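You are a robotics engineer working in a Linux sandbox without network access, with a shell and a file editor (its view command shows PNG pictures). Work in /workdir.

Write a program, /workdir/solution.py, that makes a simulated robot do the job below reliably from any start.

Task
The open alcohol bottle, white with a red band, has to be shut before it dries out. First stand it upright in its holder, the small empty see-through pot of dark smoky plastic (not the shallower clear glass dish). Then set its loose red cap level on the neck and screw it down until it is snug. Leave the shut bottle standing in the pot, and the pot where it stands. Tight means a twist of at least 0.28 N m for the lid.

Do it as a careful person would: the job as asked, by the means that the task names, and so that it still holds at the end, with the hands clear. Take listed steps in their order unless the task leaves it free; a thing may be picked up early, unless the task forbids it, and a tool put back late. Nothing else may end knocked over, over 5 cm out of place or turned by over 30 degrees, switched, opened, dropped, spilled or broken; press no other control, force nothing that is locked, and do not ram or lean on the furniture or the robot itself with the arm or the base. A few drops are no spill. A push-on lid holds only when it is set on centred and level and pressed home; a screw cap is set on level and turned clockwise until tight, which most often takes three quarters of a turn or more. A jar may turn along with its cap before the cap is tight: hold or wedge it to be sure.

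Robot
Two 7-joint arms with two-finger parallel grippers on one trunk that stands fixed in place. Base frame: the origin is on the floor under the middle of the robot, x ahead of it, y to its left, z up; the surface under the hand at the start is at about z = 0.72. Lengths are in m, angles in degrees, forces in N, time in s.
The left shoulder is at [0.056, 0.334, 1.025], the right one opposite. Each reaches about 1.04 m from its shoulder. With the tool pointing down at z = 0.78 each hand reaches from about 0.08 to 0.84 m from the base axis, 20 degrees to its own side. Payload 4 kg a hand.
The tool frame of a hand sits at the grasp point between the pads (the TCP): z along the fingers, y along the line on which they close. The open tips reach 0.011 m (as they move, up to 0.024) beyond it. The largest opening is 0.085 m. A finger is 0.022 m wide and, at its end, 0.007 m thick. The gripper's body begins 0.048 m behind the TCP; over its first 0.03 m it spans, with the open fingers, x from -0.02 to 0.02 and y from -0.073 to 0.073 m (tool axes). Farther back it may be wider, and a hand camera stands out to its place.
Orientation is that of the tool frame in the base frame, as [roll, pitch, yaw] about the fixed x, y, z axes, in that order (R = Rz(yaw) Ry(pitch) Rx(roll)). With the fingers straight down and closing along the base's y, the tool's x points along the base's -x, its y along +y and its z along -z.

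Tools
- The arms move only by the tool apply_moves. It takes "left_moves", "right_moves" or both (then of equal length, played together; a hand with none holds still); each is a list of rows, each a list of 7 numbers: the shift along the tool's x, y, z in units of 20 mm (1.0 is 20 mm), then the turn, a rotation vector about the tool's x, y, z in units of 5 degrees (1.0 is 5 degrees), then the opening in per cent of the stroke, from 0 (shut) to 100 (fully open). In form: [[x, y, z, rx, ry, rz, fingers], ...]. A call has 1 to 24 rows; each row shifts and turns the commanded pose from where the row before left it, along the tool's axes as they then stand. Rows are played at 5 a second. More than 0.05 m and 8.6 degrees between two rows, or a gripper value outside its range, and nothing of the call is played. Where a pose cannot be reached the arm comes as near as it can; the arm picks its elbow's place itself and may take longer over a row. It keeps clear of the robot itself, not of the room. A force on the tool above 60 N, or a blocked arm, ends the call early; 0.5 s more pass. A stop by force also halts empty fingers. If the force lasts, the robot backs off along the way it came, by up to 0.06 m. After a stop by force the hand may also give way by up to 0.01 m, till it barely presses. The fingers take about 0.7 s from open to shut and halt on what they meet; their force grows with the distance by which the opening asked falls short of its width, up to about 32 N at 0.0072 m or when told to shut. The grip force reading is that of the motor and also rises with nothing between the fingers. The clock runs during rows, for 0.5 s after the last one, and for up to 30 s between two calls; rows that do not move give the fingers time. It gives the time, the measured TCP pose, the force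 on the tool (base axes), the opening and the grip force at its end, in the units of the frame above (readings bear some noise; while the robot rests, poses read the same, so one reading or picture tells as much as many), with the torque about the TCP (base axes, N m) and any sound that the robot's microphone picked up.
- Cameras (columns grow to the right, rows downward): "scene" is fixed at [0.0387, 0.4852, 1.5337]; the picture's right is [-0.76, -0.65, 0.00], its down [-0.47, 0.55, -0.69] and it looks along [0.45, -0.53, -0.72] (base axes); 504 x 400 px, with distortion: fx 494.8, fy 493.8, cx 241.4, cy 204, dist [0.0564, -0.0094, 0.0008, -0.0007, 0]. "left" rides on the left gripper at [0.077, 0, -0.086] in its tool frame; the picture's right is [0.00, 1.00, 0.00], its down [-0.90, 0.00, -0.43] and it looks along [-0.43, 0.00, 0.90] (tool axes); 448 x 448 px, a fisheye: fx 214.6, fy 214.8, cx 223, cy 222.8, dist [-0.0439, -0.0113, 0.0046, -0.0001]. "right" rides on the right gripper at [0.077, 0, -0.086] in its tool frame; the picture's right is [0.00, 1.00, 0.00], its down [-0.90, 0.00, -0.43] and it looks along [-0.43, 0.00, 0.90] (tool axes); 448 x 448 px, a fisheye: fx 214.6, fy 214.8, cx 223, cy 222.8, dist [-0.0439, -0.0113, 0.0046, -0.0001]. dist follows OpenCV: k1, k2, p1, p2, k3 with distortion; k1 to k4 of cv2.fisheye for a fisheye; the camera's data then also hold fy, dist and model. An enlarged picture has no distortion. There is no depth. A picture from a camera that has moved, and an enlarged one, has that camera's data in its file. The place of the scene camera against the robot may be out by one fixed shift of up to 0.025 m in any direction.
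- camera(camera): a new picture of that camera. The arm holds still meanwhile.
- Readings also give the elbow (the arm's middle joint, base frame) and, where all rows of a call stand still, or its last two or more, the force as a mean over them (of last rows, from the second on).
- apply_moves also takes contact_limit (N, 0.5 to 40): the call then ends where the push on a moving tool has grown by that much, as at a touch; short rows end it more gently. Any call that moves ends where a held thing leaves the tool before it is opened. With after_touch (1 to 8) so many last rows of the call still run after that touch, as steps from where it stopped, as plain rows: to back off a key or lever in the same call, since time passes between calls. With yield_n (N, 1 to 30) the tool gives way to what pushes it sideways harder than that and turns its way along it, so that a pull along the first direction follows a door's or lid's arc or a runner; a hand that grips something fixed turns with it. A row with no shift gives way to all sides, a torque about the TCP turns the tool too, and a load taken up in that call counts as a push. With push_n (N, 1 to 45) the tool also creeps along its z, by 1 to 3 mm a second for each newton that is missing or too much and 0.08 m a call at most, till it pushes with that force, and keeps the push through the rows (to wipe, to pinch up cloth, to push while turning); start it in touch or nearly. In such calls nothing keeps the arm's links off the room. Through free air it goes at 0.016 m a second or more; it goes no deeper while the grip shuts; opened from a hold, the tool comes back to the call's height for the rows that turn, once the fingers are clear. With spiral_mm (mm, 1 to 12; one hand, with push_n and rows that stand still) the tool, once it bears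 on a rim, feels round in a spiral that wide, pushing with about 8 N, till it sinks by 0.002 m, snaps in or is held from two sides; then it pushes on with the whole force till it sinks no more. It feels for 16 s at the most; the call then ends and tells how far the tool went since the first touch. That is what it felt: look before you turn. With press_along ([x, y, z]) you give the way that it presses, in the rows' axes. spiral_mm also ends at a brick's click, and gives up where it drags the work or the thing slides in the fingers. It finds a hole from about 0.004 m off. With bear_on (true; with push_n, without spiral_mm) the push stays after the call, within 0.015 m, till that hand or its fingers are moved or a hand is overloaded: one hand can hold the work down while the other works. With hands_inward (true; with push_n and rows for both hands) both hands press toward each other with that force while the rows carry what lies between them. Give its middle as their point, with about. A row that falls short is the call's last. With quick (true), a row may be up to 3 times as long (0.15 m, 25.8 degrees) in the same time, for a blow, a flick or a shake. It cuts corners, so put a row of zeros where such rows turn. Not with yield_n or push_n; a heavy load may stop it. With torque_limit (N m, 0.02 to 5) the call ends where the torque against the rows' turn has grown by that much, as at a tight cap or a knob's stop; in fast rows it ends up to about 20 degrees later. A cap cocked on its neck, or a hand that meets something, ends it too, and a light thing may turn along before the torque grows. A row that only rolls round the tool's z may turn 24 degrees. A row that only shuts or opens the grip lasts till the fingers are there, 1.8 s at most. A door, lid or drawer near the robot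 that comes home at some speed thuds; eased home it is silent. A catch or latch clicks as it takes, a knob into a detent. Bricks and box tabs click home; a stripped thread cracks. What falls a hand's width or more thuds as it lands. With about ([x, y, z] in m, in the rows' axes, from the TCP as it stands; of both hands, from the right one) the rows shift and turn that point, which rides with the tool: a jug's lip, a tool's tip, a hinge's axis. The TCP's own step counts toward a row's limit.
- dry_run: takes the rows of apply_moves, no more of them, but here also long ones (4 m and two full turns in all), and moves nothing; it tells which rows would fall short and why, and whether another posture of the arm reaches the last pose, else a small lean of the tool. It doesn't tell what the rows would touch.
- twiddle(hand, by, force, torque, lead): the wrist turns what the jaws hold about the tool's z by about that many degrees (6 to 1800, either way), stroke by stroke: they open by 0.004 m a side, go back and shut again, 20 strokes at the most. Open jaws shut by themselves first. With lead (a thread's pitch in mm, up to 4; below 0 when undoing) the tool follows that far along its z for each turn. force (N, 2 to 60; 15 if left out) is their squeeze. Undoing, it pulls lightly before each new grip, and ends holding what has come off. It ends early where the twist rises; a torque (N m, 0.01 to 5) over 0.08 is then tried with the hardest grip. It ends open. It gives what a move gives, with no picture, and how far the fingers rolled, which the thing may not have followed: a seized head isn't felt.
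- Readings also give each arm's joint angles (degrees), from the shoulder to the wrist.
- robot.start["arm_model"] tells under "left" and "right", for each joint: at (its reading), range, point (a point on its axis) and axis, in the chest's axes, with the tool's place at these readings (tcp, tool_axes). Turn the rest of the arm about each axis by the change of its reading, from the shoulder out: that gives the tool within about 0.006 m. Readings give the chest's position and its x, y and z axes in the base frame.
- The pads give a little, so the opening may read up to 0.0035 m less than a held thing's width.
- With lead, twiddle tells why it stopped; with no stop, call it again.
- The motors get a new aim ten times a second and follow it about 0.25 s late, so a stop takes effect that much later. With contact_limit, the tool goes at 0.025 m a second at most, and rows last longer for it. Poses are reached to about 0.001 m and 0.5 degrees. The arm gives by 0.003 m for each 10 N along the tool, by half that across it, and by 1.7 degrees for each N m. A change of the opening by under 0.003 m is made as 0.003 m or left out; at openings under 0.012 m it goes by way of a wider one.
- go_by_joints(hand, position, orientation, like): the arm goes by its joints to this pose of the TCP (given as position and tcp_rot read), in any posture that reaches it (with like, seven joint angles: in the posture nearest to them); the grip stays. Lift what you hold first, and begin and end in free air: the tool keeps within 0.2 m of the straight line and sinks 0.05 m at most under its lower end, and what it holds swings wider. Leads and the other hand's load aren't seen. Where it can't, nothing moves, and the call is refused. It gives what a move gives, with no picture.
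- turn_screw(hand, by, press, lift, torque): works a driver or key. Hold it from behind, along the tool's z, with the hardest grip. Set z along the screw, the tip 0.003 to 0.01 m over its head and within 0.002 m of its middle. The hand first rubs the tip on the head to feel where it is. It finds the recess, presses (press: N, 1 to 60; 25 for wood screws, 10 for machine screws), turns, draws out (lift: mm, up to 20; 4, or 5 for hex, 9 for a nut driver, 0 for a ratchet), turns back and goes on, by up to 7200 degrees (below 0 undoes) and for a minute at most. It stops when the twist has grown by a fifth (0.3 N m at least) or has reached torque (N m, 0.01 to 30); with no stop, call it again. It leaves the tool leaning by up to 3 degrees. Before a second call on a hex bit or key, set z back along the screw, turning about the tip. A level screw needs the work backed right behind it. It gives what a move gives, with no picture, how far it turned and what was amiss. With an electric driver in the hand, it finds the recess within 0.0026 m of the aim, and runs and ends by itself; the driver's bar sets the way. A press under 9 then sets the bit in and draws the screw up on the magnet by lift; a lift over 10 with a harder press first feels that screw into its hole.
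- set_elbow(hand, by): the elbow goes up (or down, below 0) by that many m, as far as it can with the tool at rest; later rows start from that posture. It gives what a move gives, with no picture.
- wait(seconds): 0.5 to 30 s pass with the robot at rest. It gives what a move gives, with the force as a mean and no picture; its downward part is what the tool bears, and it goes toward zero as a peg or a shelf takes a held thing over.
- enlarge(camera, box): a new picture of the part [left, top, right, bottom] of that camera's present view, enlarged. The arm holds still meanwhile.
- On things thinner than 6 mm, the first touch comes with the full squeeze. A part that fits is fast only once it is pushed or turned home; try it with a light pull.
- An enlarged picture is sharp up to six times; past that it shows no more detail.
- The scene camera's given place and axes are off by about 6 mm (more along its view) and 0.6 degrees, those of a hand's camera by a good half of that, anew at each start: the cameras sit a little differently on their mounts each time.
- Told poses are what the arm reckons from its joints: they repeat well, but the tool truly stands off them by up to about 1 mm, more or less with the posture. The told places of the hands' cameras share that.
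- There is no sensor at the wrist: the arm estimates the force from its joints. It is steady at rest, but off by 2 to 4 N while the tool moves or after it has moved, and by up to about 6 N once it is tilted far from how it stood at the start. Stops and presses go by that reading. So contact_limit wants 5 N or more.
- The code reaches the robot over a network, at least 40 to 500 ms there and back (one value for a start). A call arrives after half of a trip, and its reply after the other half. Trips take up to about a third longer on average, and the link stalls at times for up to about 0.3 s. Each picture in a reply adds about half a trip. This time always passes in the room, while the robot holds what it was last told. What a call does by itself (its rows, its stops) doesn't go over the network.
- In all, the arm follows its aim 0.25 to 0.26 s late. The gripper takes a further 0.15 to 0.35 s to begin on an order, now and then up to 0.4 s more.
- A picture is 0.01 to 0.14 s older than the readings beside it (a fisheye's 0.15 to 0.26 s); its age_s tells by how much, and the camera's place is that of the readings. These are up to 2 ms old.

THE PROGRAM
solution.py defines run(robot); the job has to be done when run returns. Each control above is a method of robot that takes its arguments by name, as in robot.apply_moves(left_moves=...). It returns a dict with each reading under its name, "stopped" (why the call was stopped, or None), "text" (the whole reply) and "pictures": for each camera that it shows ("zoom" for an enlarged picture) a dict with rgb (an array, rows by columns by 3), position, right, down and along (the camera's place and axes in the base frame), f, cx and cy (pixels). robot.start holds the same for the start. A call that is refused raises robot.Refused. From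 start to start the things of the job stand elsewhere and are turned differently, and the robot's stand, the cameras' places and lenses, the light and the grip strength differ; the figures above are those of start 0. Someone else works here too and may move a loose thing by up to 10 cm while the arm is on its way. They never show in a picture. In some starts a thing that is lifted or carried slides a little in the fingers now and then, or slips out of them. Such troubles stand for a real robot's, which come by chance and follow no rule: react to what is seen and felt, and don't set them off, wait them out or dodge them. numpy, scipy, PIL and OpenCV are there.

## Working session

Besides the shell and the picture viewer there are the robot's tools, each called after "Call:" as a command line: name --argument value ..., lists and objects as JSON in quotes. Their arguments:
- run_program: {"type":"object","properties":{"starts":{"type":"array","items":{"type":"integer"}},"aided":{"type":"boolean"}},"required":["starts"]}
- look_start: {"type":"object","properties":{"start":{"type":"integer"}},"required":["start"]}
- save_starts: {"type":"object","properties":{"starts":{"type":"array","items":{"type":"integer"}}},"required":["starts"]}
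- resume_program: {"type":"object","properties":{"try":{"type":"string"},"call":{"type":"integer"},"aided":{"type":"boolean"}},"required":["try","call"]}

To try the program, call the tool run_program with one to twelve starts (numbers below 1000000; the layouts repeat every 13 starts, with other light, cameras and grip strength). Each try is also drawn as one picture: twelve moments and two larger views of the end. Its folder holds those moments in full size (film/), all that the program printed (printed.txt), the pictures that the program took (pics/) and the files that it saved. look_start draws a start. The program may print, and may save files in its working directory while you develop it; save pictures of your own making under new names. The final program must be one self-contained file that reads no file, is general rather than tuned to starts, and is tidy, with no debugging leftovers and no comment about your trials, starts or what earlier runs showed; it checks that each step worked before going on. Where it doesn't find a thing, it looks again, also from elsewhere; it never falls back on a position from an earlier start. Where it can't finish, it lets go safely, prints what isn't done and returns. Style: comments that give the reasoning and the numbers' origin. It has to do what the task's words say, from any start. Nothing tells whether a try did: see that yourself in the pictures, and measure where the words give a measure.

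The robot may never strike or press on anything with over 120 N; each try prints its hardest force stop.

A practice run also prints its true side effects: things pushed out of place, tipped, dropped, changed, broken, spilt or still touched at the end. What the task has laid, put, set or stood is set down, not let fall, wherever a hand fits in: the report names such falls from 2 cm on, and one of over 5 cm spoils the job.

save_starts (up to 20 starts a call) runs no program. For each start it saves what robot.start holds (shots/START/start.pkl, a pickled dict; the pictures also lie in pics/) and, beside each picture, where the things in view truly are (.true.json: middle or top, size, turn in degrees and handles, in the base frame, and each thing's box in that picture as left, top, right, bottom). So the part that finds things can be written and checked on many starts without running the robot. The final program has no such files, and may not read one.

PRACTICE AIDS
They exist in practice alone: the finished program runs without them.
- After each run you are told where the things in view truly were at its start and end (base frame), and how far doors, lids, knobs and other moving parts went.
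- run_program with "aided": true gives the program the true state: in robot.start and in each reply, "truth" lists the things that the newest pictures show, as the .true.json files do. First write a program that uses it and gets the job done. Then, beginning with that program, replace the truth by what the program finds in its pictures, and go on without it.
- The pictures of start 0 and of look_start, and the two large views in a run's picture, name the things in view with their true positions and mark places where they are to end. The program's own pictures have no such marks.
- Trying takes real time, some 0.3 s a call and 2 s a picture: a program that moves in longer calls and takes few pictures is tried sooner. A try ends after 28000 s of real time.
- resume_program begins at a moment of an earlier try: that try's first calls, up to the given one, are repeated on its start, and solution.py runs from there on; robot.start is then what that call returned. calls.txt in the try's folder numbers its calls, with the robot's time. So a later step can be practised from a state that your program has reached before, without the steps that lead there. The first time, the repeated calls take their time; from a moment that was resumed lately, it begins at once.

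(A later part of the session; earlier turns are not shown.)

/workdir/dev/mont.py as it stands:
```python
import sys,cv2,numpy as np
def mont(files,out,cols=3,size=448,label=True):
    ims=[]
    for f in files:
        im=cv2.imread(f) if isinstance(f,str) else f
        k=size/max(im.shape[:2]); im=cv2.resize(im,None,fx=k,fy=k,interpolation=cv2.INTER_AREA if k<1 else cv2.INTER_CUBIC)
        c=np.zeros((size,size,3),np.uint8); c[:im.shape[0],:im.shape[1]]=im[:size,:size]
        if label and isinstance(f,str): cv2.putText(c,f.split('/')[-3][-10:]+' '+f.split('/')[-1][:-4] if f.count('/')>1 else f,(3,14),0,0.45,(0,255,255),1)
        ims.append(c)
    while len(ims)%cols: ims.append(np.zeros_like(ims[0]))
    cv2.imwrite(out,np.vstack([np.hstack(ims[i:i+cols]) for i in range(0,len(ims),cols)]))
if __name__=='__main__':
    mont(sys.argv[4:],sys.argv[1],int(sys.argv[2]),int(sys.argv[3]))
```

Call:
run_program --starts '[3]' --aided true

```text
start 3: the program ran to its end; ended at 34 s after 37 calls; force stops 0; side effects: none; picture: runs/004_start3/film.png
truly, at the start (base frame, m): alcohol bottle middle [0.398, -0.043, 0.794], turned 168.0 degrees; dark jar top [0.439, 0.247, 0.724], turned -30.0 degrees; lid middle [0.524, -0.115, 0.863], turned -90.0 degrees; distilled water bottle middle [0.524, -0.115, 0.794], turned -90.0 degrees; red parts tray middle [0.539, -0.245, 0.729], turned 90.0 degrees; lid middle [0.42, -0.12, 0.728], turned 90.0 degrees; smoky plastic pot middle [0.439, 0.247, 0.745], turned -30.0 degrees; board scrubbing brush middle [0.552, 0.205, 0.728], turned 90.0 degrees; disc thermostat middle [0.514, -0.355, 0.729], turned 90.0 degrees; blue spare relay middle [0.567, -0.355, 0.732], turned 90.0 degrees; scorched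 short fuse middle [0.608, 0.208, 0.728], turned 97.0 degrees; yellow power board middle [0.636, 0.272, 0.753], turned 97.0 degrees; glass dish middle [0.582, 0.035, 0.737], turned 90.0 degrees; grey AA cell middle [0.506, -0.418, 0.731], turned 90.0 degrees; blue AA cell middle [0.534, -0.418, 0.731], turned 90.0 degrees; nine volt battery middle [0.571, -0.418, 0.733], turned 90.0 degrees
truly, at the end (base frame, m): alcohol bottle middle [0.398, -0.043, 0.794], turned 168.0 degrees; dark jar top [0.439, 0.247, 0.724], turned -30.0 degrees; smoky plastic pot middle [0.439, 0.247, 0.745], turned -30.0 degrees; board scrubbing brush middle [0.552, 0.205, 0.728], turned 90.0 degrees; scorched short fuse middle [0.608, 0.208, 0.728], turned 97.0 degrees; yellow power board middle [0.636, 0.272, 0.753], turned 97.0 degrees; glass dish middle [0.582, 0.035, 0.737], turned 90.0 degrees; lid middle [0.524, -0.115, 0.863], turned -90.0 degrees; flux paste box middle [0.744, 0.201, 0.735], turned 138.0 degrees; wire clip jaw middle [0.722, 0.085, 0.726], turned to -0.0 degrees (shut 0.0, open 26.0); green wire clip middle [0.722, 0.085, 0.723], turned 60.0 degrees; blue tape roll middle [0.713, 0.336, 0.735], turned 90.0 degrees; distilled water bottle middle [0.524, -0.115, 0.794], turned -90.0 degrees; dusting brush middle [0.809, 0.285, 0.793], turned -107.0 degrees; lid middle [0.42, -0.12, 0.728], turned 90.0 degrees; black board housing middle [0.852, 0.295, 0.771], turned 48.0 degrees
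truly, parts that move: wire clip jaw turns from 0 (shut) to 26 (open) degrees: -0 at the start, -0 to -0 on the way, -0 at the end
, 33.1, -16.5, 153.9]
right_elbow: [0.263, -0.1741, 1.359]
right joints allow a turn about the tool's z of: [360.0, -170.0]
chest position: [-0.0001, 0.0, 1.0247]
chest axes: [[1.0, 0.0, 0.0], [0.0, 1.0, 0.0], [0.0, 0.0, 1.0]]
    TRUE alcohol bottle [0.398, -0.043, 0.794] 168.0 0 [0.72, 0.868]
    TRUE smoky plastic pot [0.439, 0.247, 0.745] -30.0 0 [0.72, 0.77]
    TRUE lid [0.524, -0.115, 0.863] -90.0 0 [0.855, 0.871]
    TRUE lid [0.42, -0.12, 0.728] 90.0 0 [0.72, 0.736]
    TRUE alcohol bottle [0.398, -0.043, 0.794] 168.0 0 [0.72, 0.868]
    TRUE smoky plastic pot [0.439, 0.247, 0.745] -30.0 0 [0.72, 0.77]
    TRUE lid [0.524, -0.115, 0.863] -90.0 0 [0.855, 0.871]
    TRUE lid [0.42, -0.12, 0.728] 90.0 0 [0.72, 0.736]
grip right None t 24.9 pos [0.4892, 0.185, 0.9096] [170.5, 50.4, -131.5] F [-0.3, 3.0, -0.7] M [-0.18, -0.09, -0.3] op 0.0848 0.0 q [38.7, 37.6, -8.1, 107.2, 33.1, -16.4, 154.0]   []
    TRUE alcohol bottle [0.398, -0.043, 0.794] 168.0 0 [0.72, 0.868]
    TRUE smoky plastic pot [0.439, 0.247, 0.745] -30.0 0 [0.72, 0.77]
    TRUE lid [0.524, -0.115, 0.863] -90.0 0 [0.855, 0.871]
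    TRUE lid [0.42, -0.12, 0.728] 90.0 0 [0.72, 0.736]
grip right None t 27.4 pos [0.4892, 0.185, 0.9096] [170.5, 50.4, -131.5] F [-0.3, 3.1, -0.7] M [-0.18, -0.1, -0.3] op 0.0 19.2 q [38.7, 37.6, -8.1, 107.2, 33.1, -16.4, 154.0]   []
move left [0.439 0.247 0.95 ] t 30.1 pos [0.439, 0.2473, 0.9499] [-179.9, 0.1, -179.9] F [-0.3, -0.2, -0.2] M [0.09, -0.14, 0.13] op 0.0852 0.1 q [-31.0, 30.0, -62.8, 104.1, 29.5, 64.3, 137.9]   []
    TRUE alcohol bottle [0.398, -0.043, 0.794] 168.0 0 [0.72, 0.868]
    TRUE smoky plastic pot [0.439, 0.247, 0.745] -30.0 0 [0.72, 0.77]
    TRUE lid [0.524, -0.115, 0.863] -90.0 0 [0.855, 0.871]
    TRUE lid [0.42, -0.12, 0.728] 90.0 0 [0.72, 0.736]
    TRUE alcohol bottle [0.398, -0.043, 0.794] 168.0 0 [0.72, 0.868]
    TRUE smoky plastic pot [0.439, 0.247, 0.745] -30.0 0 [0.72, 0.77]
    TRUE lid [0.524, -0.115, 0.863] -90.0 0 [0.855, 0.871]
    TRUE lid [0.42, -0.12, 0.728] 90.0 0 [0.72, 0.736]
0.93 0 every row is in reach
0.93 90 every row is in reach
0.93 170 every row is in reach
0.91 0 every row is in reach
0.91 90 every row is in reach
0.91 170 every row is in reach
0.9 0 every row is in reach
0.9 90 every row is in reach
0.9 170 every row is in reach
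0.89 0 every row is in reach
0.89 90 every row is in reach
0.89 170 every row is in reach
0.88 0 every row is in reach
0.88 90 every row is in reach
0.88 170 every row is in reach
```

```bash
cd /workdir; grep -v TRUE runs/004_start3/printed.txt | cut -c1-420 | head -40
```

```text
move left [0.45 0.45 1.05] t 2.8 pos [0.4498, 0.4491, 1.0499] [-179.9, 0.1, 180.0] F [-0.3, 0.4, 0.3] M [0.03, -0.23, 0.03] op 0.0852 0.1 q [-59.0, 24.8, -62.2, 88.2, 22.0, 80.3, 175.3]   []
move right [ 0.3406 -0.1249  1.    ] t 5.5 pos [0.3684, -0.1406, 1.0035] [173.5, 49.9, -139.0] F [1.0, 0.7, 0.2] M [0.01, -0.12, -0.08] op 0.0852 0.1 q [-84.9, 24.8, -108.6, 145.2, 52.4, -2.4, 155.2]   []
move right [ 0.3583 -0.0998  0.83  ] t 6.7 pos [0.3693, -0.1408, 1.0012] [173.2, 49.5, -139.3] F [0.2, 1.5, 0.3] M [-0.08, -0.17, -0.33] op 0.0852 0.1 q [-83.8, 24.9, -107.7, 144.9, 52.4, -1.9, 155.0]   []
move right [ 0.398 -0.043  0.79 ] t 9.4 pos [0.4093, -0.0938, 0.9498] [173.2, 49.5, -139.3] F [0.2, 1.4, -0.2] M [-0.04, -0.03, -0.22] op 0.0852 0.0 q [-25.8, 17.5, -49.8, 144.6, 29.6, -22.7, 174.6]   []
grip right None t 11.5 pos [0.4092, -0.0937, 0.95] [173.3, 49.5, -139.2] F [0.1, 1.5, -0.4] M [-0.05, -0.09, -0.22] op 0.0 18.9 q [-25.8, 17.4, -49.8, 144.5, 29.5, -22.6, 174.5]   []
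move right [ 0.398 -0.043  0.855] t 13.9 pos [0.4208, -0.0885, 1.0146] [173.4, 49.5, -139.2] F [1.9, 2.0, 0.4] M [-0.08, 0.05, -0.07] op 0.0 19.4 q [-58.8, 17.2, -87.7, 135.4, 65.1, -4.2, 135.7]   []
move right [0.439 0.247 0.855] t 18.1 pos [0.5011, 0.1901, 0.9774] [170.5, 50.4, -131.5] F [1.3, 1.9, 0.7] M [-0.28, 0.1, 0.12] op 0.0 19.7 q [27.1, 33.8, -24.7, 100.9, 38.9, -1.9, 151.7]   []
move right [0.439 0.247 0.785] t 22.3 pos [0.4889, 0.1849, 0.9087] [170.5, 50.4, -131.5] F [-0.2, 3.0, -0.7] M [-0.17, -0.1, -0.3] op 0.0 19.4 q [38.7, 37.6, -8.0, 107.3, 33.1, -16.5, 153.9]   []
clock: 22.3
left_position: [0.45, 0.449, 1.0499]
left_tcp_rot: [-179.9, 0.1, 180.0]
left_ft_force: [-0.8, -0.1, 0.5]
left_moment: [0.22, -0.26, 0.06]
left_opening: 0.0852
left_grasp_force: 0.1
left_joint angles: [-59.0, 24.8, -62.2, 88.2, 22.0, 80.3, 175.3]
left_elbow: [0.141, 0.4812, 1.4092]
right_position: [0.4889, 0.1849, 0.9087]
right_tcp_rot: [170.5, 50.4, -131.5]
right_ft_force: [-0.2, 3.0, -0.7]
right_moment: [-0.17, -0.1, -0.3]
right_opening: 0.0
right_grasp_force: 19.4
right_joint angles: [38.7, 37.6, -8.0, 107.3, 33.1, -16.5, 153.9]
right_elbow: [0.263, -0.1741, 1.359]
right joints allow a turn about the tool's z of: [360.0, -170.0]
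chest position: [-0.0001, 0.0, 1.0247]
chest axes: [[1.0, 0.0, 0.0], [0.0, 1.0, 0.0], [0.0, 0.0, 1.0]]
grip right None t 24.9 pos [0.4892, 0.185, 0.9096] [170.5, 50.4, -131.5] F [-0.3, 3.0, -0.7] M [-0.18, -0.09, -0.3] op 0.0848 0.0 q [38.7, 37.6, -8.1, 107.2, 33.1, -16.4, 154.0]   []
grip right None t 27.4 pos [0.4892, 0.185, 0.9096] [170.5, 50.4, -131.5] F [-0.3, 3.1, -0.7] M [-0.18, -0.1, -0.3] op 0.0 19.2 q [38.7, 37.6, -8.1, 107.2, 33.1, -16.4, 154.0]   []
move left [0.439 0.247 0.95 ] t 30.1 pos [0.439, 0.2473, 0.9499] [-179.9, 0.1, -179.9] F [-0.3, -0.2, -0.2] M [0.09, -0.14, 0.13] op 0.0852 0.1 q [-31.0, 30.0, -62.8, 104.1, 29.5, 64.3, 137.9]   []
0.93 0 every row is in reach
0.93 90 every row is in reach
0.93 170 every row is in reach
0.91 0 every row is in reach
0.91 90 every row is in reach
0.91 170 every row is in reach
0.9 0 every row is in reach
0.9 90 every row is in reach
0.9 170 every row is in reach
```

View /workdir/runs/004_start3/film.png

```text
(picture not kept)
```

```bash
cd /workdir; cat > dev/base0.py <<'E'
import numpy as np, pickle, cv2
from scipy.spatial.transform import Rotation as Rot

def pose(r, h):
    return np.array(r[h+'_position'], float), Rot.from_euler('xyz', r[h+'_tcp_rot'], degrees=True).as_matrix()

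def tool(az, tilt=0.0):
    return Rot.from_euler('z', az, degrees=True).as_matrix() @ Rot.from_euler('y', -tilt, degrees=True).as_matrix() @ np.diag([-1., 1, -1])
def side(phi, dip): return tool(phi+180, -(90-dip))
def at(p, z): return np.array([p[0], p[1], z])

class Bot:
    def __init__(s, robot):
        s.robot = robot; s.r = robot.start
        s.grip = {h: (100. if s.r[h+'_opening'] > 0.08 else 0.) for h in ('left', 'right')}
        s.n = 0
        s.cmd = {h: pose(s.r, h) for h in ('left', 'right')}
    def rows(s, h, p, R, step=0.04, astep=8.0, grip=None):
        p0, R0 = s.cmd[h]
        if p is None: p = p0
        if R is None: R = R0
        rv = Rot.from_matrix(R0.T @ R).as_rotvec()
        n = max(1, int(np.ceil(max(np.linalg.norm(p-p0)/step, np.degrees(np.linalg.norm(rv))/astep))))
        out = []
        if grip is not None: s.grip[h] = grip
        for i in range(n):
            Ri = R0 @ Rot.from_rotvec(rv*i/n).as_matrix()
            out.append([*map(float, Ri.T @ (p-p0)/n/0.02), *map(float, np.degrees(rv)/n/5), float(s.grip[h])])
        s.cmd[h] = (p, R)
        return out
    def move(s, h, p=None, R=None, step=0.04, astep=8.0, grip=None, **kw):
        rows = s.rows(h, None if p is None else np.array(p, float), R, step, astep, grip)
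        for i in range(0, len(rows), 24):
            s.r = s.robot.apply_moves(**{h+'_moves': rows[i:i+24]}, **kw)
            if s.r['stopped']:
                s.cmd[h] = pose(s.r, h); break
        s.log(h, 'move', p)
        q, Q = pose(s.r, h)
        if np.linalg.norm(q-s.cmd[h][0]) > 0.006 or Rot.from_matrix(Q.T@s.cmd[h][1]).magnitude() > 0.05:
            print(s.r['text']); raise RuntimeError('short')
        return s.r
    def log(s, h, what, p=None):
        r = s.r
        extra = {k: v for k, v in r.items() if not k.startswith(('left_', 'right_', 'chest')) and k not in ('text', 'truth', 'pictures', 'clock', 'stopped') and 'joints allow' not in k}
        print(what, h, None if p is None else np.round(p, 4), 't', r['clock'], 'pos', r[h+'_position'], r[h+'_tcp_rot'], 'F', r[h+'_ft_force'], 'M', r[h+'_moment'], 'op', r[h+'_opening'], r[h+'_grasp_force'], 'q', np.round(r[h+'_joint angles']).astype(int).tolist(), 'el', r[h+'_elbow'], 'STOP' if r['stopped'] else '', r['stopped'] or '', extra)
        s.truth()
    def truth(s):
        print('      TRUE', [(t['name'][:3], t['centre'], t['yaw'], t['tilt']) for t in s.r.get('truth', []) if t['name'] in ('alcohol bottle', 'lid', 'smoky plastic pot') and not (t['name']=='lid' and t['yaw']==-90 and t['centre'][2]==0.863)])
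    def fingers(s, h, g, n=1):
        s.grip[h] = g
        s.r = s.robot.apply_moves(**{h+'_moves': [[0, 0, 0, 0, 0, 0, g]]*n})
        s.log(h, 'grip')
    def save(s, name, r):
        pickle.dump(r, open(name+'.pkl', 'wb'))

def project(pic, P):
    P = np.atleast_2d(P) - pic['position']
    x, y, z = P @ pic['right'], P @ pic['down'], P @ pic['along']
    d = pic.get('dist')
    if pic.get('model') == 'fisheye':
        r = np.hypot(x, y); th = np.arctan2(r, z)
        k = th*(1+d[0]*th**2+d[1]*th**4+d[2]*th**6+d[3]*th**8)/np.maximum(r, 1e-9)
        u, v = x*k, y*k
    else:
        u, v = x/z, y/z
        if d is not None:
            r2 = u*u+v*v; k = 1+d[0]*r2+d[1]*r2**2+d[4]*r2**3
            u, v = u*k+2*d[2]*u*v+d[3]*(r2+2*u*u), v*k+d[2]*(r2+2*v*v)+2*d[3]*u*v
    return np.stack([pic['f']*u+pic['cx'], pic.get('fy', pic['f'])*v+pic['cy']], -1)

def true(r, name):
    return [t for t in r['truth'] if t['name'] == name]

def show(robot, cam='scene'):
    return robot.camera(camera=cam)
E
cat > dev/e2.py <<'E'
def run(robot):
    b = Bot(robot)
    bottle = np.array(true(robot.start, 'alcohol bottle')[0]['centre']); pot = np.array(true(robot.start, 'smoky plastic pot')[0]['centre'])
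    cap = np.array([t for t in true(robot.start, 'lid') if t['centre'][2] < 0.8][0]['centre'])
    H, C = 'right', 'left'
    phi = 85
    R = side(phi, 15)
    b.move(C, [0.45, 0.40, 1.05], tool(45))
    b.move(H, [0.45, -0.15, 1.02], tool(phi-180))
    b.move(H, at(bottle, 0.98)-0.1*R[:, 2], R)
    b.move(H, at(bottle, 0.805)-0.08*R[:, 2])
    show(robot, H)
    b.move(H, at(bottle, 0.805), step=0.015)
    b.fingers(H, 0)
    show(robot, H); show(robot)
    b.move(H, at(bottle, 0.87), step=0.015)
    phi = 75
    R = side(phi, 15)
    b.move(H, at(pot, 0.87), R, step=0.02)
    show(robot, H); show(robot, C)
    r = b.move(H, at(pot, 0.80), step=0.005, contact_limit=6); print(r['text'])
    b.fingers(H, 100)
    b.move(H, at(pot, 0.81)-0.07*R[:,2])
    b.move(C, at(cap, 1.0), tool(90)) if 0 else None
    R = side(phi, 0)
    b.move(H, at(pot, 0.795)-0.07*R[:,2], R)
    b.move(H, at(pot, 0.795)-0.005*R[:,2], R, step=0.015)
    b.fingers(H, 0)
    b.move(C, at(pot, 0.97), tool(90))
    show(robot, C); show(robot, H); show(robot)
    for z in (0.93, 0.91, 0.90, 0.89, 0.88, 0.87):
        for a in (0, 45, 90, 135, 180, 250):
            rows = b.rows(C, at(pot, 0.97), tool(a), step=0.05, astep=90, grip=45) + b.rows(C, at(pot, z), tool(a), step=0.2, astep=90, grip=45); b.cmd[C] = (at(pot, 0.97), tool(90))
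            print(z, a, robot.dry_run(left_moves=rows)['text'])
E
cat dev/base0.py dev/e2.py > solution.py
```

```text
(no output)
```

Call:
run_program --starts '[3]' --aided true

```text
start 3: the program crashed; ended at 29 s after 17 calls; force stops 0; side effects: none; picture: runs/005_start3/film.png
truly, at the start (base frame, m): alcohol bottle middle [0.398, -0.043, 0.794], turned 168.0 degrees; dark jar top [0.439, 0.247, 0.724], turned -30.0 degrees; lid middle [0.524, -0.115, 0.863], turned -90.0 degrees; distilled water bottle middle [0.524, -0.115, 0.794], turned -90.0 degrees; red parts tray middle [0.539, -0.245, 0.729], turned 90.0 degrees; lid middle [0.42, -0.12, 0.728], turned 90.0 degrees; smoky plastic pot middle [0.439, 0.247, 0.745], turned -30.0 degrees; board scrubbing brush middle [0.552, 0.205, 0.728], turned 90.0 degrees; disc thermostat middle [0.514, -0.355, 0.729], turned 90.0 degrees; blue spare relay middle [0.567, -0.355, 0.732], turned 90.0 degrees; scorched short fuse middle [0.608, 0.208, 0.728], turned 97.0 degrees; yellow power board middle [0.636, 0.272, 0.753], turned 97.0 degrees; glass dish middle [0.582, 0.035, 0.737], turned 90.0 degrees; grey AA cell middle [0.506, -0.418, 0.731], turned 90.0 degrees; blue AA cell middle [0.534, -0.418, 0.731], turned 90.0 degrees; nine volt battery middle [0.571, -0.418, 0.733], turned 90.0 degrees
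truly, at the end (base frame, m): alcohol bottle middle [0.439, 0.248, 0.798], turned 158.0 degrees; dark jar top [0.439, 0.247, 0.724], turned -30.0 degrees; smoky plastic pot middle [0.439, 0.247, 0.745], turned -30.0 degrees; board scrubbing brush middle [0.552, 0.205, 0.728], turned 90.0 degrees; scorched short fuse middle [0.608, 0.208, 0.728], turned 97.0 degrees; glass dish middle [0.582, 0.035, 0.737], turned 90.0 degrees; yellow power board middle [0.636, 0.272, 0.753], turned 97.0 degrees; lid middle [0.42, -0.12, 0.728], turned 90.0 degrees; distilled water bottle middle [0.524, -0.115, 0.794], turned -90.0 degrees; lid middle [0.524, -0.115, 0.863], turned -90.0 degrees; wire clip jaw middle [0.722, 0.085, 0.726], turned to -0.0 degrees (shut 0.0, open 26.0); flux paste box middle [0.744, 0.201, 0.735], turned 138.0 degrees; blue tape roll middle [0.713, 0.336, 0.735], turned 90.0 degrees; pink knob middle [0.52, 0.6, 0.728], turned 90.0 degrees; dusting brush middle [0.809, 0.285, 0.793], turned -107.0 degrees; pink knob middle [0.52, 0.64, 0.728], turned 90.0 degrees
truly, parts that move: wire clip jaw turns from 0 (shut) to 26 (open) degrees: -0 at the start, -0 to -0 on the way, -0 at the end
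 75.7] F [0.6, 4.5, 1.1] M [-0.38, -0.28, -0.01] op 0.0852 0.1 q [0, 113, -86, 107, -7, -37, 117] el [0.4499, -0.3419, 0.866]   {}
      TRUE [('alc', [0.439, 0.248, 0.798], 158.0, 0), ('smo', [0.439, 0.247, 0.745], -30.0, 0), ('lid', [0.42, -0.12, 0.728], 90.0, 0)]
move right [0.4215 0.1817 0.8281] t 27.6 pos [0.4208, 0.1812, 0.8281] [179.1, -75.1, 75.8] F [-0.7, 4.0, 1.8] M [-0.51, -0.34, -0.4] op 0.0852 0.1 q [-9, 112, -84, 119, -8, -40, 118] el [0.446, -0.402, 0.873]   {}
      TRUE [('alc', [0.439, 0.248, 0.798], 158.0, 0), ('smo', [0.439, 0.247, 0.745], -30.0, 0), ('lid', [0.42, -0.12, 0.728], 90.0, 0)]
move right [0.4209 0.1794 0.795 ] t 29.3 pos [0.4177, 0.1828, 0.7989] [88.2, -89.2, 167.5] F [1.6, 5.8, 1.5] M [-0.22, -0.23, -0.05] op 0.0852 0.0 q [-15, 125, -76, 111, 35, -24, 93] el [0.3929, -0.4282, 0.787]   {'the right upper arm leant on something, up to 46 N': '', 'hardest press of base, trunk or arm so far': '45 N'}
      TRUE [('alc', [0.439, 0.248, 0.798], 158.0, 0), ('smo', [0.439, 0.247, 0.745], -30.0, 0), ('lid', [0.42, -0.12, 0.728], 90.0, 0)]
clock: 29.3
left_position: [0.4494, 0.4009, 1.0499]
left_tcp_rot: [-179.9, -0.2, -134.9]
left_ft_force: [-0.5, -0.9, -0.1]
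left_moment: [0.1, -0.29, 0.16]
left_opening: 0.0852
left_grasp_force: 0.0
left_joint angles: [-33.3, 14.9, -29.7, 90.6, 7.4, 76.6, 137.6]
left_elbow: [0.144, 0.393, 1.4321]
right_position: [0.4177, 0.1828, 0.7989]
right_tcp_rot: [88.2, -89.2, 167.5]
right_ft_force: [1.6, 5.8, 1.5]
right_moment: [-0.22, -0.23, -0.05]
right_opening: 0.0852
right_grasp_force: 0.0
right_joint angles: [-14.7, 125.3, -76.0, 110.7, 35.3, -24.4, 93.3]
right_elbow: [0.3929, -0.4282, 0.787]
right joints allow a turn about the tool's z of: [270.0, -260.0]
the right upper arm leant on something, up to 46 N
chest position: [-0.0005, 0.001, 1.0246]
chest axes: [[1.0, 0.0, 0.0006], [0.0, 1.0, -0.0012], [-0.0006, 0.0012, 1.0]]
hardest press of base, trunk or arm so far: 45 N
Traceback (most recent call last):
  File "solution.py", line 101, in run
    b.move(H, at(pot, 0.795)-0.07*R[:,2], R)
    ~~~~~~^^^^^^^^^^^^^^^^^^^^^^^^^^^^^^^^^^
  File "solution.py", line 40, in move
    print(s.r['text']); raise RuntimeError('short')
                        ^^^^^^^^^^^^^^^^^^^^^^^^^^^
RuntimeError: short
```

```bash
cd /workdir; cut -c1-330 runs/005_start3/printed.txt | head -22;  python3 dev/mont.py view/m.png 3 448 runs/005_start3/pics/0[01][1-9]_*.png runs/005_start3/film/11*
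```

```text
move left [0.45 0.4  1.05] t 1.9 pos [0.4493, 0.4001, 1.0506] [-179.8, -0.3, -134.7] F [-0.2, -0.5, 0.5] M [0.26, 0.01, 0.15] op 0.0852 0.1 q [-34, 15, -30, 91, 7, 76, 138] el [0.143, 0.3931, 1.432]   {}
      TRUE [('alc', [0.398, -0.043, 0.794], 168.0, 0), ('lid', [0.42, -0.12, 0.728], 90.0, 0), ('smo', [0.439, 0.247, 0.745], -30.0, 0)]
move right [ 0.45 -0.15  1.02] t 5.2 pos [0.4495, -0.1506, 1.0202] [-180.0, -0.1, 84.8] F [-0.2, -0.8, -0.2] M [0.29, 0.02, -0.06] op 0.0852 0.0 q [-3, 22, -39, 89, 14, 74, 46] el [0.2161, -0.3439, 1.4148]   {}
      TRUE [('alc', [0.398, -0.043, 0.794], 168.0, 0), ('lid', [0.42, -0.12, 0.728], 90.0, 0), ('smo', [0.439, 0.247, 0.745], -30.0, 0)]
move right [ 0.3896 -0.1392  1.0059] t 8.1 pos [0.389, -0.1391, 1.0071] [178.9, -75.0, 86.1] F [1.3, 3.4, 0.3] M [-0.12, -0.04, 0.16] op 0.0852 0.0 q [-64, 57, -70, 128, -43, 35, 130] el [0.2051, -0.6479, 1.2588]   {}
      TRUE [('alc', [0.398, -0.043, 0.794], 168.0, 0), ('lid', [0.42, -0.12, 0.728], 90.0, 0), ('smo', [0.439, 0.247, 0.745], -30.0, 0)]
move right [ 0.3913 -0.12    0.8257] t 10.0 pos [0.3911, -0.1193, 0.8259] [179.9, -75.3, 85.2] F [0.7, 3.8, 0.7] M [-0.35, -0.54, 0.01] op 0.0852 0.0 q [-56, 87, -55, 126, -34, 18, 148] el [0.2871, -0.683, 1.0541]   {}
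      TRUE [('alc', [0.398, -0.043, 0.794], 168.0, 0), ('lid', [0.42, -0.12, 0.728], 90.0, 0), ('smo', [0.439, 0.247, 0.745], -30.0, 0)]
move right [ 0.398 -0.043  0.805] t 12.3 pos [0.3972, -0.0424, 0.8058] [179.9, -75.3, 85.2] F [0.6, 4.0, 1.0] M [-0.29, -0.43, 0.33] op 0.0852 0.0 q [-47, 98, -63, 126, -34, 2, 148] el [0.337, -0.642, 0.968]   {}
      TRUE [('alc', [0.398, -0.043, 0.794], 168.0, 0), ('lid', [0.42, -0.12, 0.728], 90.0, 0), ('smo', [0.439, 0.247, 0.745], -30.0, 0)]
grip right None t 14.5 pos [0.3973, -0.0432, 0.8062] [-179.8, -75.3, 84.9] F [0.7, 3.8, 1.1] M [-0.29, -0.43, 0.33] op 0.0496 22.9 q [-47, 98, -62, 126, -34, 2, 148] el [0.336, -0.6422, 0.9678]   {}
      TRUE [('alc', [0.397, -0.043, 0.794], 168.0, 0), ('lid', [0.42, -0.12, 0.728], 90.0, 0), ('smo', [0.439, 0.247, 0.745], -30.0, 0)]
move right [ 0.398 -0.043  0.87 ] t 16.9 pos [0.3972, -0.0432, 0.8707] [-179.9, -75.2, 85.0] F [0.7, 4.9, -0.5] M [-0.14, -0.36, 0.24] op 0.0496 23.2 q [-47, 90, -69, 129, -37, 1, 141] el [0.34, -0.644, 1.0279]   {}
      TRUE [('alc', [0.397, -0.043, 0.859], 168.0, 0), ('lid', [0.42, -0.12, 0.728], 90.0, 0), ('smo', [0.439, 0.247, 0.745], -30.0, 0)]
move right [0.439 0.247 0.87 ] t 20.7 pos [0.4393, 0.2474, 0.8709] [179.2, -75.0, 75.8] F [-0.2, 3.7, -0.8] M [-0.19, -0.1, -0.09] op 0.0496 22.9 q [1, 111, -96, 110, -20, -43, 128] el [0.4549, -0.333, 0.879]   {}
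      TRUE [('alc', [0.44, 0.248, 0.859], 158.0, 1), ('smo', [0.439, 0.247, 0.745], -30.0, 0), ('lid', [0.42, -0.12, 0.728], 90.0, 0)]
move right [0.439 0.247 0.8  ] t 25.0 pos [0.4396, 0.2471, 0.81] [179.2, -75.1, 75.8] F [0.7, 4.1, 1.0] M [-0.3, -0.34, -0.06] op 0.0496 22.6 q [0, 113, -86, 107, -8, -36, 117] el [0.45, -0.343, 0.867] STOP stopped in row 14 (right hand): the force on the tool changed by as much as was asked; the commanded pose now lies on the r
      TRUE [('alc', [0.44, 0.248, 0.798], 158.0, 0), ('smo', [0.439, 0.247, 0.745], -30.0, 0), ('lid', [0.42, -0.12, 0.728], 90.0, 0)]
clock: 25.0
left_position: [0.4497, 0.3999, 1.0502]
left_tcp_rot: [180.0, -0.2, -134.9]
left_ft_force: [-0.6, -0.8, 0.1]
```

View /workdir/view/m.png

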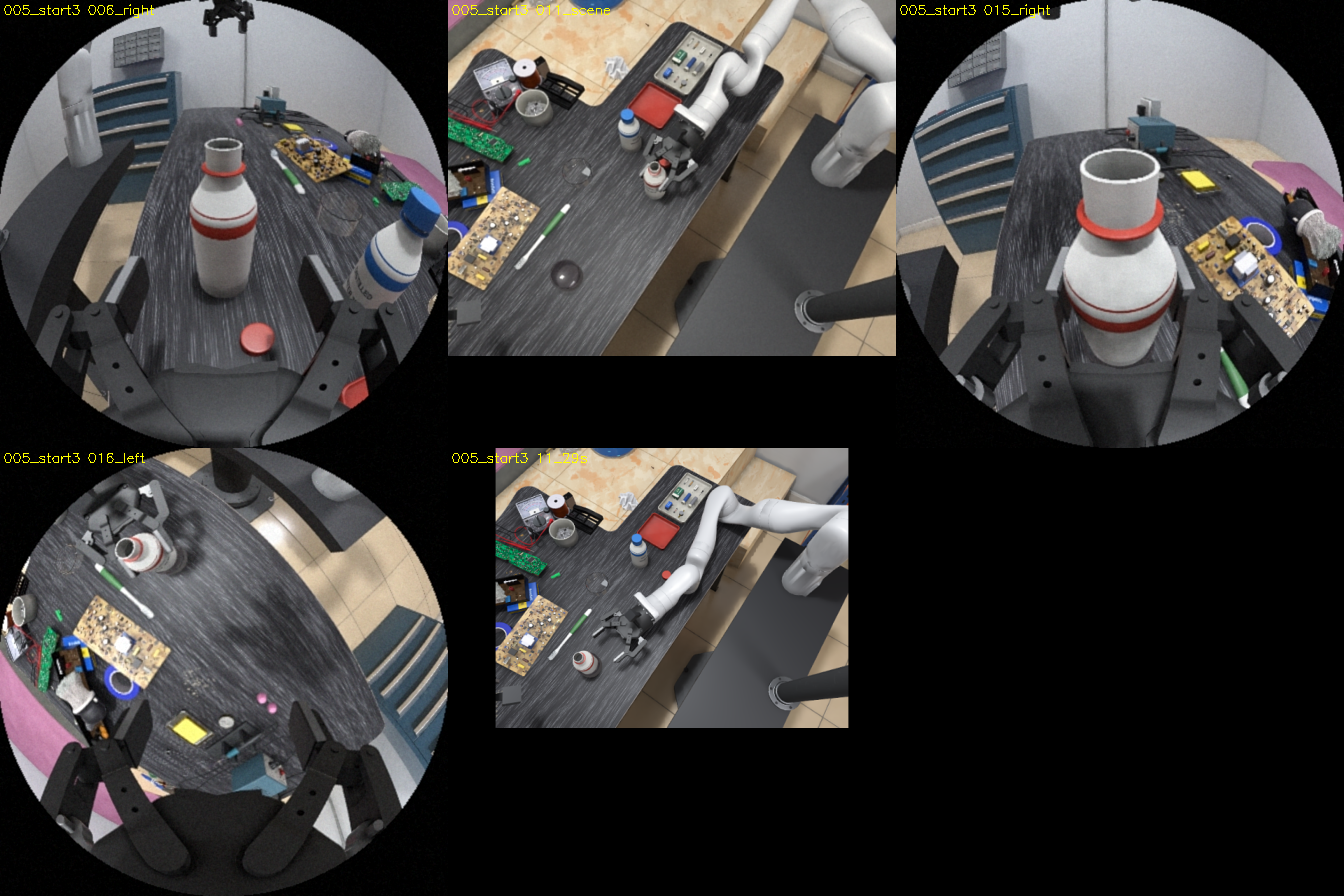

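```bash
cd /workdir; cat > dev/kin.py <<'E'
class Arm:
    def __init__(s, start, h):
        m = start['arm_model'][h]
        A = np.array(start['chest axes'], float).T; c = np.array(start['chest position'], float)
        s.q0 = np.radians(m['at']); s.lim = np.radians(m['range'])
        s.pts = c + np.array(m['point']) @ A.T
        s.axes = np.array(m['axis']) @ A.T; s.axes /= np.linalg.norm(s.axes, axis=1)[:, None]
        s.p0, s.R0 = pose(start, h)
        s.h = h
    def fk(s, q):
        R, t = np.eye(3), np.zeros(3); P, A = [], []
        for p, a, d in zip(s.pts, s.axes, q - s.q0):
            P.append(R @ p + t); A.append(R @ a)
            Q = cv2.Rodrigues(a*d)[0]
            t = R @ (p - Q @ p) + t; R = R @ Q
        return R @ s.p0 + t, R @ s.R0, np.array(P), np.array(A)
    def ik(s, p, R, q, elbow=None, it=60):
        q = np.array(q, float)
        for i in range(it):
            pp, RR, P, A = s.fk(q)
            e = np.r_[p - pp, 0.3*cv2.Rodrigues(R @ RR.T)[0].ravel()]
            J = np.vstack([np.cross(A, pp - P).T, 0.3*A.T])
            if elbow is not None:
                Je = np.cross(A, P[3]-P).T; Je[:, 3:] = 0
                w = 0.3 if i < it-20 else 0.0
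                J = np.vstack([J, w*0.1*Je]); e = np.r_[e, w*0.1*(elbow-P[3])]
            dq = np.linalg.solve(J.T @ J + 1e-4*np.eye(7), J.T @ e)
            q = q + dq*min(1, 0.4/np.abs(dq).max())
        pp, RR, P, A = s.fk(q)
        q = (q+np.pi) % (2*np.pi) - np.pi
        return q, np.linalg.norm(p-pp), P
E
cat > dev/t.py <<'E'
exec(open('dev/base0.py').read()); exec(open('dev/kin.py').read())
st=pickle.load(open('shots/3/start.pkl','rb'))
np.set_printoptions(precision=4,suppress=True,linewidth=200)
for h in ('left','right'):
    a=Arm(st,h)
    p,R,P,A=a.fk(np.zeros(7)); print(h,p,'\n',R,'\n',P,'\n',A)
a=Arm(st,'right')
print(a.fk(np.radians([-14.7, 125.3, -76.0, 110.7, 35.3, -24.4, 93.3])))
for P,R in [([0.439,0.247,0.795],side(75,0)),([0.439,0.247,0.795],side(60,0)),([0.463,0.009,0.795],side(60,0)),([0.412,0.433,0.795],side(70,0)),([0.321,0.132,0.795],side(90,0)),([0.439,0.247,0.79],tool(75,60)),([0.439,0.247,0.79],tool(50,60))]:
    q,e,PP=a.ik(np.array(P),R,np.radians([40,50,0,110,0,-60,0]),elbow=np.array([0.3,-0.3,1.6]))
    print(P,np.degrees(q).round(),e,PP[3],PP[5])
E
python3 dev/t.py
```

```text
left [0.0599 0.3287 2.0691] 
 [[-1.      0.0011  0.0005]
 [-0.0011 -1.      0.0001]
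 [ 0.0005  0.0001  1.    ]] 
 [[0.0598 0.33   0.8963]
 [0.0598 0.3354 1.0247]
 [0.0598 0.3417 1.2351]
 [0.0597 0.3354 1.4455]
 [0.0597 0.329  1.6539]
 [0.0597 0.3288 1.7598]
 [0.0597 0.3286 1.9273]] 
 [[ 0.      0.     -1.    ]
 [-0.0003  1.      0.    ]
 [-0.0001  0.      1.    ]
 [-0.0003  1.      0.0001]
 [-0.     -0.0001  1.    ]
 [-0.0003  1.      0.0001]
 [-0.0001 -0.0001  1.    ]]
right [ 0.0605 -0.3288  2.0691] 
 [[-1.      0.0009  0.0006]
 [-0.0009 -1.      0.0004]
 [ 0.0006  0.0004  1.    ]] 
 [[ 0.06   -0.33    0.8963]
 [ 0.06   -0.3354  1.0247]
 [ 0.06   -0.3417  1.2351]
 [ 0.06   -0.3354  1.4455]
 [ 0.0601 -0.329   1.6539]
 [ 0.0601 -0.3289  1.7598]
 [ 0.0602 -0.3287  1.9272]] 
 [[ 0.      0.      1.    ]
 [-0.0003  1.      0.    ]
 [ 0.     -0.     -1.    ]
 [-0.0004  1.      0.    ]
 [-0.      0.     -1.    ]
 [-0.0004  1.      0.    ]
 [-0.0001  0.0001 -1.    ]]
(array([0.418 , 0.182 , 0.7982]), array([[-0.0118,  0.9692,  0.2459],
       [ 0.0024, -0.2459,  0.9693],
       [ 0.9999,  0.012 ,  0.0006]]), array([[ 0.06  , -0.33  ,  0.8963],
       [ 0.0587, -0.3352,  1.0247],
       [ 0.2231, -0.3849,  0.9032],
       [ 0.3931, -0.4278,  0.7866],
       [ 0.3603, -0.222 ,  0.7958],
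       [ 0.3417, -0.1178,  0.798 ],
       [ 0.3829,  0.0445,  0.7984]]), array([[ 0.    ,  0.    ,  1.    ],
       [ 0.2535,  0.9673,  0.    ],
       [-0.7895,  0.2068,  0.5778],
       [ 0.6037,  0.0918,  0.7919],
       [ 0.1755, -0.9843, -0.0196],
       [ 0.0434, -0.0122,  0.999 ],
       [-0.2464, -0.9692, -0.0011]]))
[0.439, 0.247, 0.795] [ 35.  79. -11. 102.  38. -85.   9.] 3.1401849173675503e-16 [ 0.4024 -0.0982  1.1032] [ 0.3589 -0.0517  0.7952]
[0.439, 0.247, 0.795] [ 43.  80. -14. 107.  14. -93.  15.] 2.9893669801409083e-16 [ 0.3655 -0.0499  1.0976] [ 0.2843 -0.0208  0.7952]
[0.463, 0.009, 0.795] [  14.   85.   -2.  126.   50. -110.   24.] 8.405393121322112e-16 [ 0.4677 -0.2335  1.065 ] [ 0.3083 -0.2588  0.7952]
[0.412, 0.433, 0.795] [ 53.  83. -16.  76.  15. -66.  10.] 4.644396126208125e-16 [0.3137 0.0018 1.0764] [0.3062 0.1424 0.7952]
[0.321, 0.132, 0.795] [ 24.  82.  -6. 120.  64. -94.  22.] 7.447602459741819e-16 [ 0.4414 -0.1626  1.0853] [ 0.3209 -0.1773  0.7952]
[0.439, 0.247, 0.79] [  36.   60.  -15.  105.   32.  -40. -177.] 3.554447978966673e-16 [ 0.3577 -0.1231  1.2384] [ 0.3701 -0.0119  0.9446]
[0.439, 0.247, 0.79] [  47.   60.  -19.  109.  -19.  -52. -157.] 2.9893669801409083e-16 [ 0.3102 -0.0663  1.2368] [0.2672 0.0414 0.9445]
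```

```bash
cd /workdir; cat > dev/e3.py <<'E'
def run(robot):
    b = Bot(robot)
    bottle = np.array(true(robot.start, 'alcohol bottle')[0]['centre']); pot = np.array(true(robot.start, 'smoky plastic pot')[0]['centre'])
    cap = np.array([t for t in true(robot.start, 'lid') if t['centre'][2] < 0.8][0]['centre'])
    H, C = 'right', 'left'
    def zoom(h, P, half):
        r = robot.camera(camera=h); pic = r['pictures'][h]
        u, v = np.clip(project(pic, P)[0], half, 447-half)
        r = robot.enlarge(camera=h, box=[int(u-half), int(v-half), int(u+half), int(v+half)])
    b.move(H, [0.40, -0.42, 1.05], tool(-45))
    b.move(C, at(bottle, 0.98), tool(0))
    b.move(C, at(bottle, 0.825), step=0.015)
    b.fingers(C, 0)
    show(robot, C)
    b.move(C, at(bottle, 0.89), step=0.015)
    b.move(C, at(pot, 0.89), step=0.02)
    show(robot, C)
    r = b.move(C, at(pot, 0.82), step=0.005, contact_limit=6)
    b.fingers(C, 100)
    b.move(C, at(pot, 0.98))
    b.move(C, at(cap, 0.98), tool(0), grip=60)
    b.move(C, at(cap, 0.80))
    show(robot, C)
    b.move(C, at(cap, 0.746), step=0.015)
    b.fingers(C, 0)
    zoom(C, at(cap, 0.73), 50)
    b.move(C, at(cap, 0.95))
    p = np.array(true(b.r, 'alcohol bottle')[0]['centre']) if true(b.r, 'alcohol bottle') else pot
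    b.move(C, at(p, 0.95))
    b.move(C, at(p, 0.915))
    zoom(C, at(p, 0.88), 60)
    r = b.move(C, at(p, 0.875), step=0.002, contact_limit=6)
    zoom(C, at(p, 0.87), 60)
    b.fingers(C, 60)
    b.move(C, at(p, 0.95))
    zoom(C, at(p, 0.87), 40)
    phi = 65
    R = side(phi, 0)
    arm = Arm(robot.start, H)
    P = at(p, 0.98)-0.1*R[:, 2]
    q, e, PP = arm.ik(P, R, np.radians([40, 50, 0, 110, 0, -60, 0]), elbow=np.array([0.3, -0.3, 1.6]))
    print('like', np.degrees(q).round())
    b.r = robot.go_by_joints(hand=H, position=P.tolist(), orientation=Rot.from_matrix(R).as_euler('xyz', degrees=True).tolist(), like=np.degrees(q).tolist()); b.log(H, 'joints'); b.cmd[H] = (P, R)
    b.move(H, at(p, 0.795)-0.1*R[:, 2])
    b.move(H, at(p, 0.795)-0.005*R[:, 2], R, step=0.015)
    b.fingers(H, 0)
    zoom(H, at(p, 0.87), 70); show(robot, C); show(robot)
    c0 = b.cmd[C]
    for z in (0.90, 0.89, 0.88, 0.87):
        for a in (0, 45, 90, 135, 180, 250):
            rows = b.rows(C, at(p, 0.95), tool(a/2), step=0.05, astep=90, grip=45) +b.rows(C, at(p, 0.95), tool(a), step=0.05, astep=90, grip=45) + b.rows(C, at(p, z), tool(a), step=0.2, astep=90, grip=45); b.cmd[C] = c0
            print(z, a, robot.dry_run(left_moves=rows)['text'])
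E
cat dev/base0.py dev/kin.py dev/e3.py > solution.py
```

```text
(no output)
```

Call:
run_program --starts '[3]' --aided true

```text
start 3: the program ran to its end; ended at 69 s after 62 calls; force stops 0; side effects: spirit flask is still touched; picture: runs/006_start3/film.png
truly, at the start (base frame, m): alcohol bottle middle [0.398, -0.043, 0.794], turned 168.0 degrees; dark jar top [0.439, 0.247, 0.724], turned -30.0 degrees; lid middle [0.524, -0.115, 0.863], turned -90.0 degrees; distilled water bottle middle [0.524, -0.115, 0.794], turned -90.0 degrees; red parts tray middle [0.539, -0.245, 0.729], turned 90.0 degrees; lid middle [0.42, -0.12, 0.728], turned 90.0 degrees; smoky plastic pot middle [0.439, 0.247, 0.745], turned -30.0 degrees; board scrubbing brush middle [0.552, 0.205, 0.728], turned 90.0 degrees; disc thermostat middle [0.514, -0.355, 0.729], turned 90.0 degrees; blue spare relay middle [0.567, -0.355, 0.732], turned 90.0 degrees; scorched short fuse middle [0.608, 0.208, 0.728], turned 97.0 degrees; yellow power board middle [0.636, 0.272, 0.753], turned 97.0 degrees; glass dish middle [0.582, 0.035, 0.737], turned 90.0 degrees; grey AA cell middle [0.506, -0.418, 0.731], turned 90.0 degrees; blue AA cell middle [0.534, -0.418, 0.731], turned 90.0 degrees; nine volt battery middle [0.571, -0.418, 0.733], turned 90.0 degrees
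truly, at the end (base frame, m): alcohol bottle middle [0.439, 0.246, 0.798], turned 168.0 degrees; dark jar top [0.439, 0.247, 0.724], turned -30.0 degrees; smoky plastic pot middle [0.439, 0.247, 0.745], turned -30.0 degrees; lid middle [0.439, 0.246, 0.871], turned 90.0 degrees; board scrubbing brush middle [0.552, 0.205, 0.728], turned 90.0 degrees; scorched short fuse middle [0.608, 0.208, 0.728], turned 97.0 degrees; yellow power board middle [0.636, 0.272, 0.753], turned 97.0 degrees; glass dish middle [0.582, 0.035, 0.737], turned 90.0 degrees; blue tape roll middle [0.713, 0.336, 0.735], turned 90.0 degrees; flux paste box middle [0.744, 0.201, 0.735], turned 138.0 degrees; wire clip jaw middle [0.722, 0.085, 0.726], turned to -0.0 degrees (shut 0.0, open 26.0); distilled water bottle middle [0.524, -0.115, 0.794], turned -90.0 degrees; pink knob middle [0.52, 0.6, 0.728], turned 90.0 degrees; lid middle [0.524, -0.115, 0.863], turned -90.0 degrees; dusting brush middle [0.809, 0.285, 0.793], turned -107.0 degrees; open tin of tip tinner middle [0.625, 0.59, 0.726], turned 90.0 degrees
truly, parts that move: wire clip jaw turns from 0 (shut) to 26 (open) degrees: -0 at the start, -0 to -0 on the way, -0 at the end
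0.09] op 0.0508 0.0 q [-23, 24, -48, 104, 21, 61, 146] el [0.2129, 0.4022, 1.4099]   {}
      TRUE [('alc', [0.439, 0.247, 0.798], 168.0, 0), ('lid', [0.439, 0.247, 0.87], 90.0, 0), ('smo', [0.439, 0.247, 0.745], -30.0, 0)]
like [ 33.  52. -16. 135.  22. -91.  14.]
<frozen runpy>:88: UserWarning: Gimbal lock detected. Setting third angle to zero since it is not possible to uniquely determine all angles.
joints right None t 56.3 pos [0.396, 0.1554, 0.98] [106.0, -89.8, 138.9] F [1.6, 4.2, -0.3] M [0.05, -0.54, -0.16] op 0.0852 0.0 q [32, 52, -17, 135, 22, -91, 15] el [0.3441, -0.1579, 1.2829]   {}
      TRUE [('alc', [0.439, 0.247, 0.798], 168.0, 0), ('lid', [0.439, 0.247, 0.87], 90.0, 0), ('smo', [0.439, 0.247, 0.745], -30.0, 0)]
move right [0.3967 0.1554 0.795 ] t 58.0 pos [0.3965, 0.1555, 0.7951] [-25.2, -89.8, -89.9] F [2.2, 4.8, 1.4] M [-0.28, -0.21, 0.0] op 0.0852 0.0 q [35, 84, -10, 121, 30, -107, 21] el [0.405, -0.0951, 1.0739]   {}
      TRUE [('alc', [0.439, 0.247, 0.798], 168.0, 0), ('lid', [0.439, 0.247, 0.87], 90.0, 0), ('smo', [0.439, 0.247, 0.745], -30.0, 0)]
move right [0.4369 0.2415 0.795 ] t 60.1 pos [0.4371, 0.2427, 0.7955] [-61.8, -90.0, -53.3] F [1.4, 6.8, 2.1] M [-0.37, -0.09, -0.35] op 0.0852 0.2 q [38, 81, -15, 106, 24, -90, 16] el [0.3899, -0.0792, 1.0951]   {}
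      TRUE [('alc', [0.439, 0.247, 0.798], 168.0, 0), ('smo', [0.439, 0.247, 0.745], -30.0, 0), ('lid', [0.439, 0.247, 0.87], 90.0, 0)]
grip right None t 62.3 pos [0.4365, 0.2419, 0.7952] [138.8, -90.0, 106.1] F [1.6, 6.2, 1.4] M [-0.27, -0.12, -0.25] op 0.0488 23.0 q [38, 81, -15, 107, 24, -90, 16] el [0.3899, -0.0792, 1.0951]   {}
      TRUE [('alc', [0.439, 0.246, 0.798], 168.0, 0), ('smo', [0.439, 0.247, 0.745], -30.0, 0), ('lid', [0.439, 0.246, 0.871], 90.0, 0)]
0.9 0 every row is in reach
0.9 45 every row is in reach
0.9 90 every row is in reach
0.9 135 every row is in reach
0.9 180 every row is in reach
0.9 250 every row is in reach
0.89 0 every row is in reach
0.89 45 every row is in reach
0.89 90 every row is in reach
0.89 135 every row is in reach
0.89 180 every row is in reach
0.89 250 every row is in reach
0.88 0 every row is in reach
0.88 45 every row is in reach
0.88 90 every row is in reach
0.88 135 every row is in reach
0.88 180 every row is in reach
0.88 250 every row is in reach
0.87 0 every row is in reach
0.87 45 every row is in reach
0.87 90 every row is in reach
0.87 135 every row is in reach
0.87 180 every row is in reach
0.87 250 every row is in reach
```

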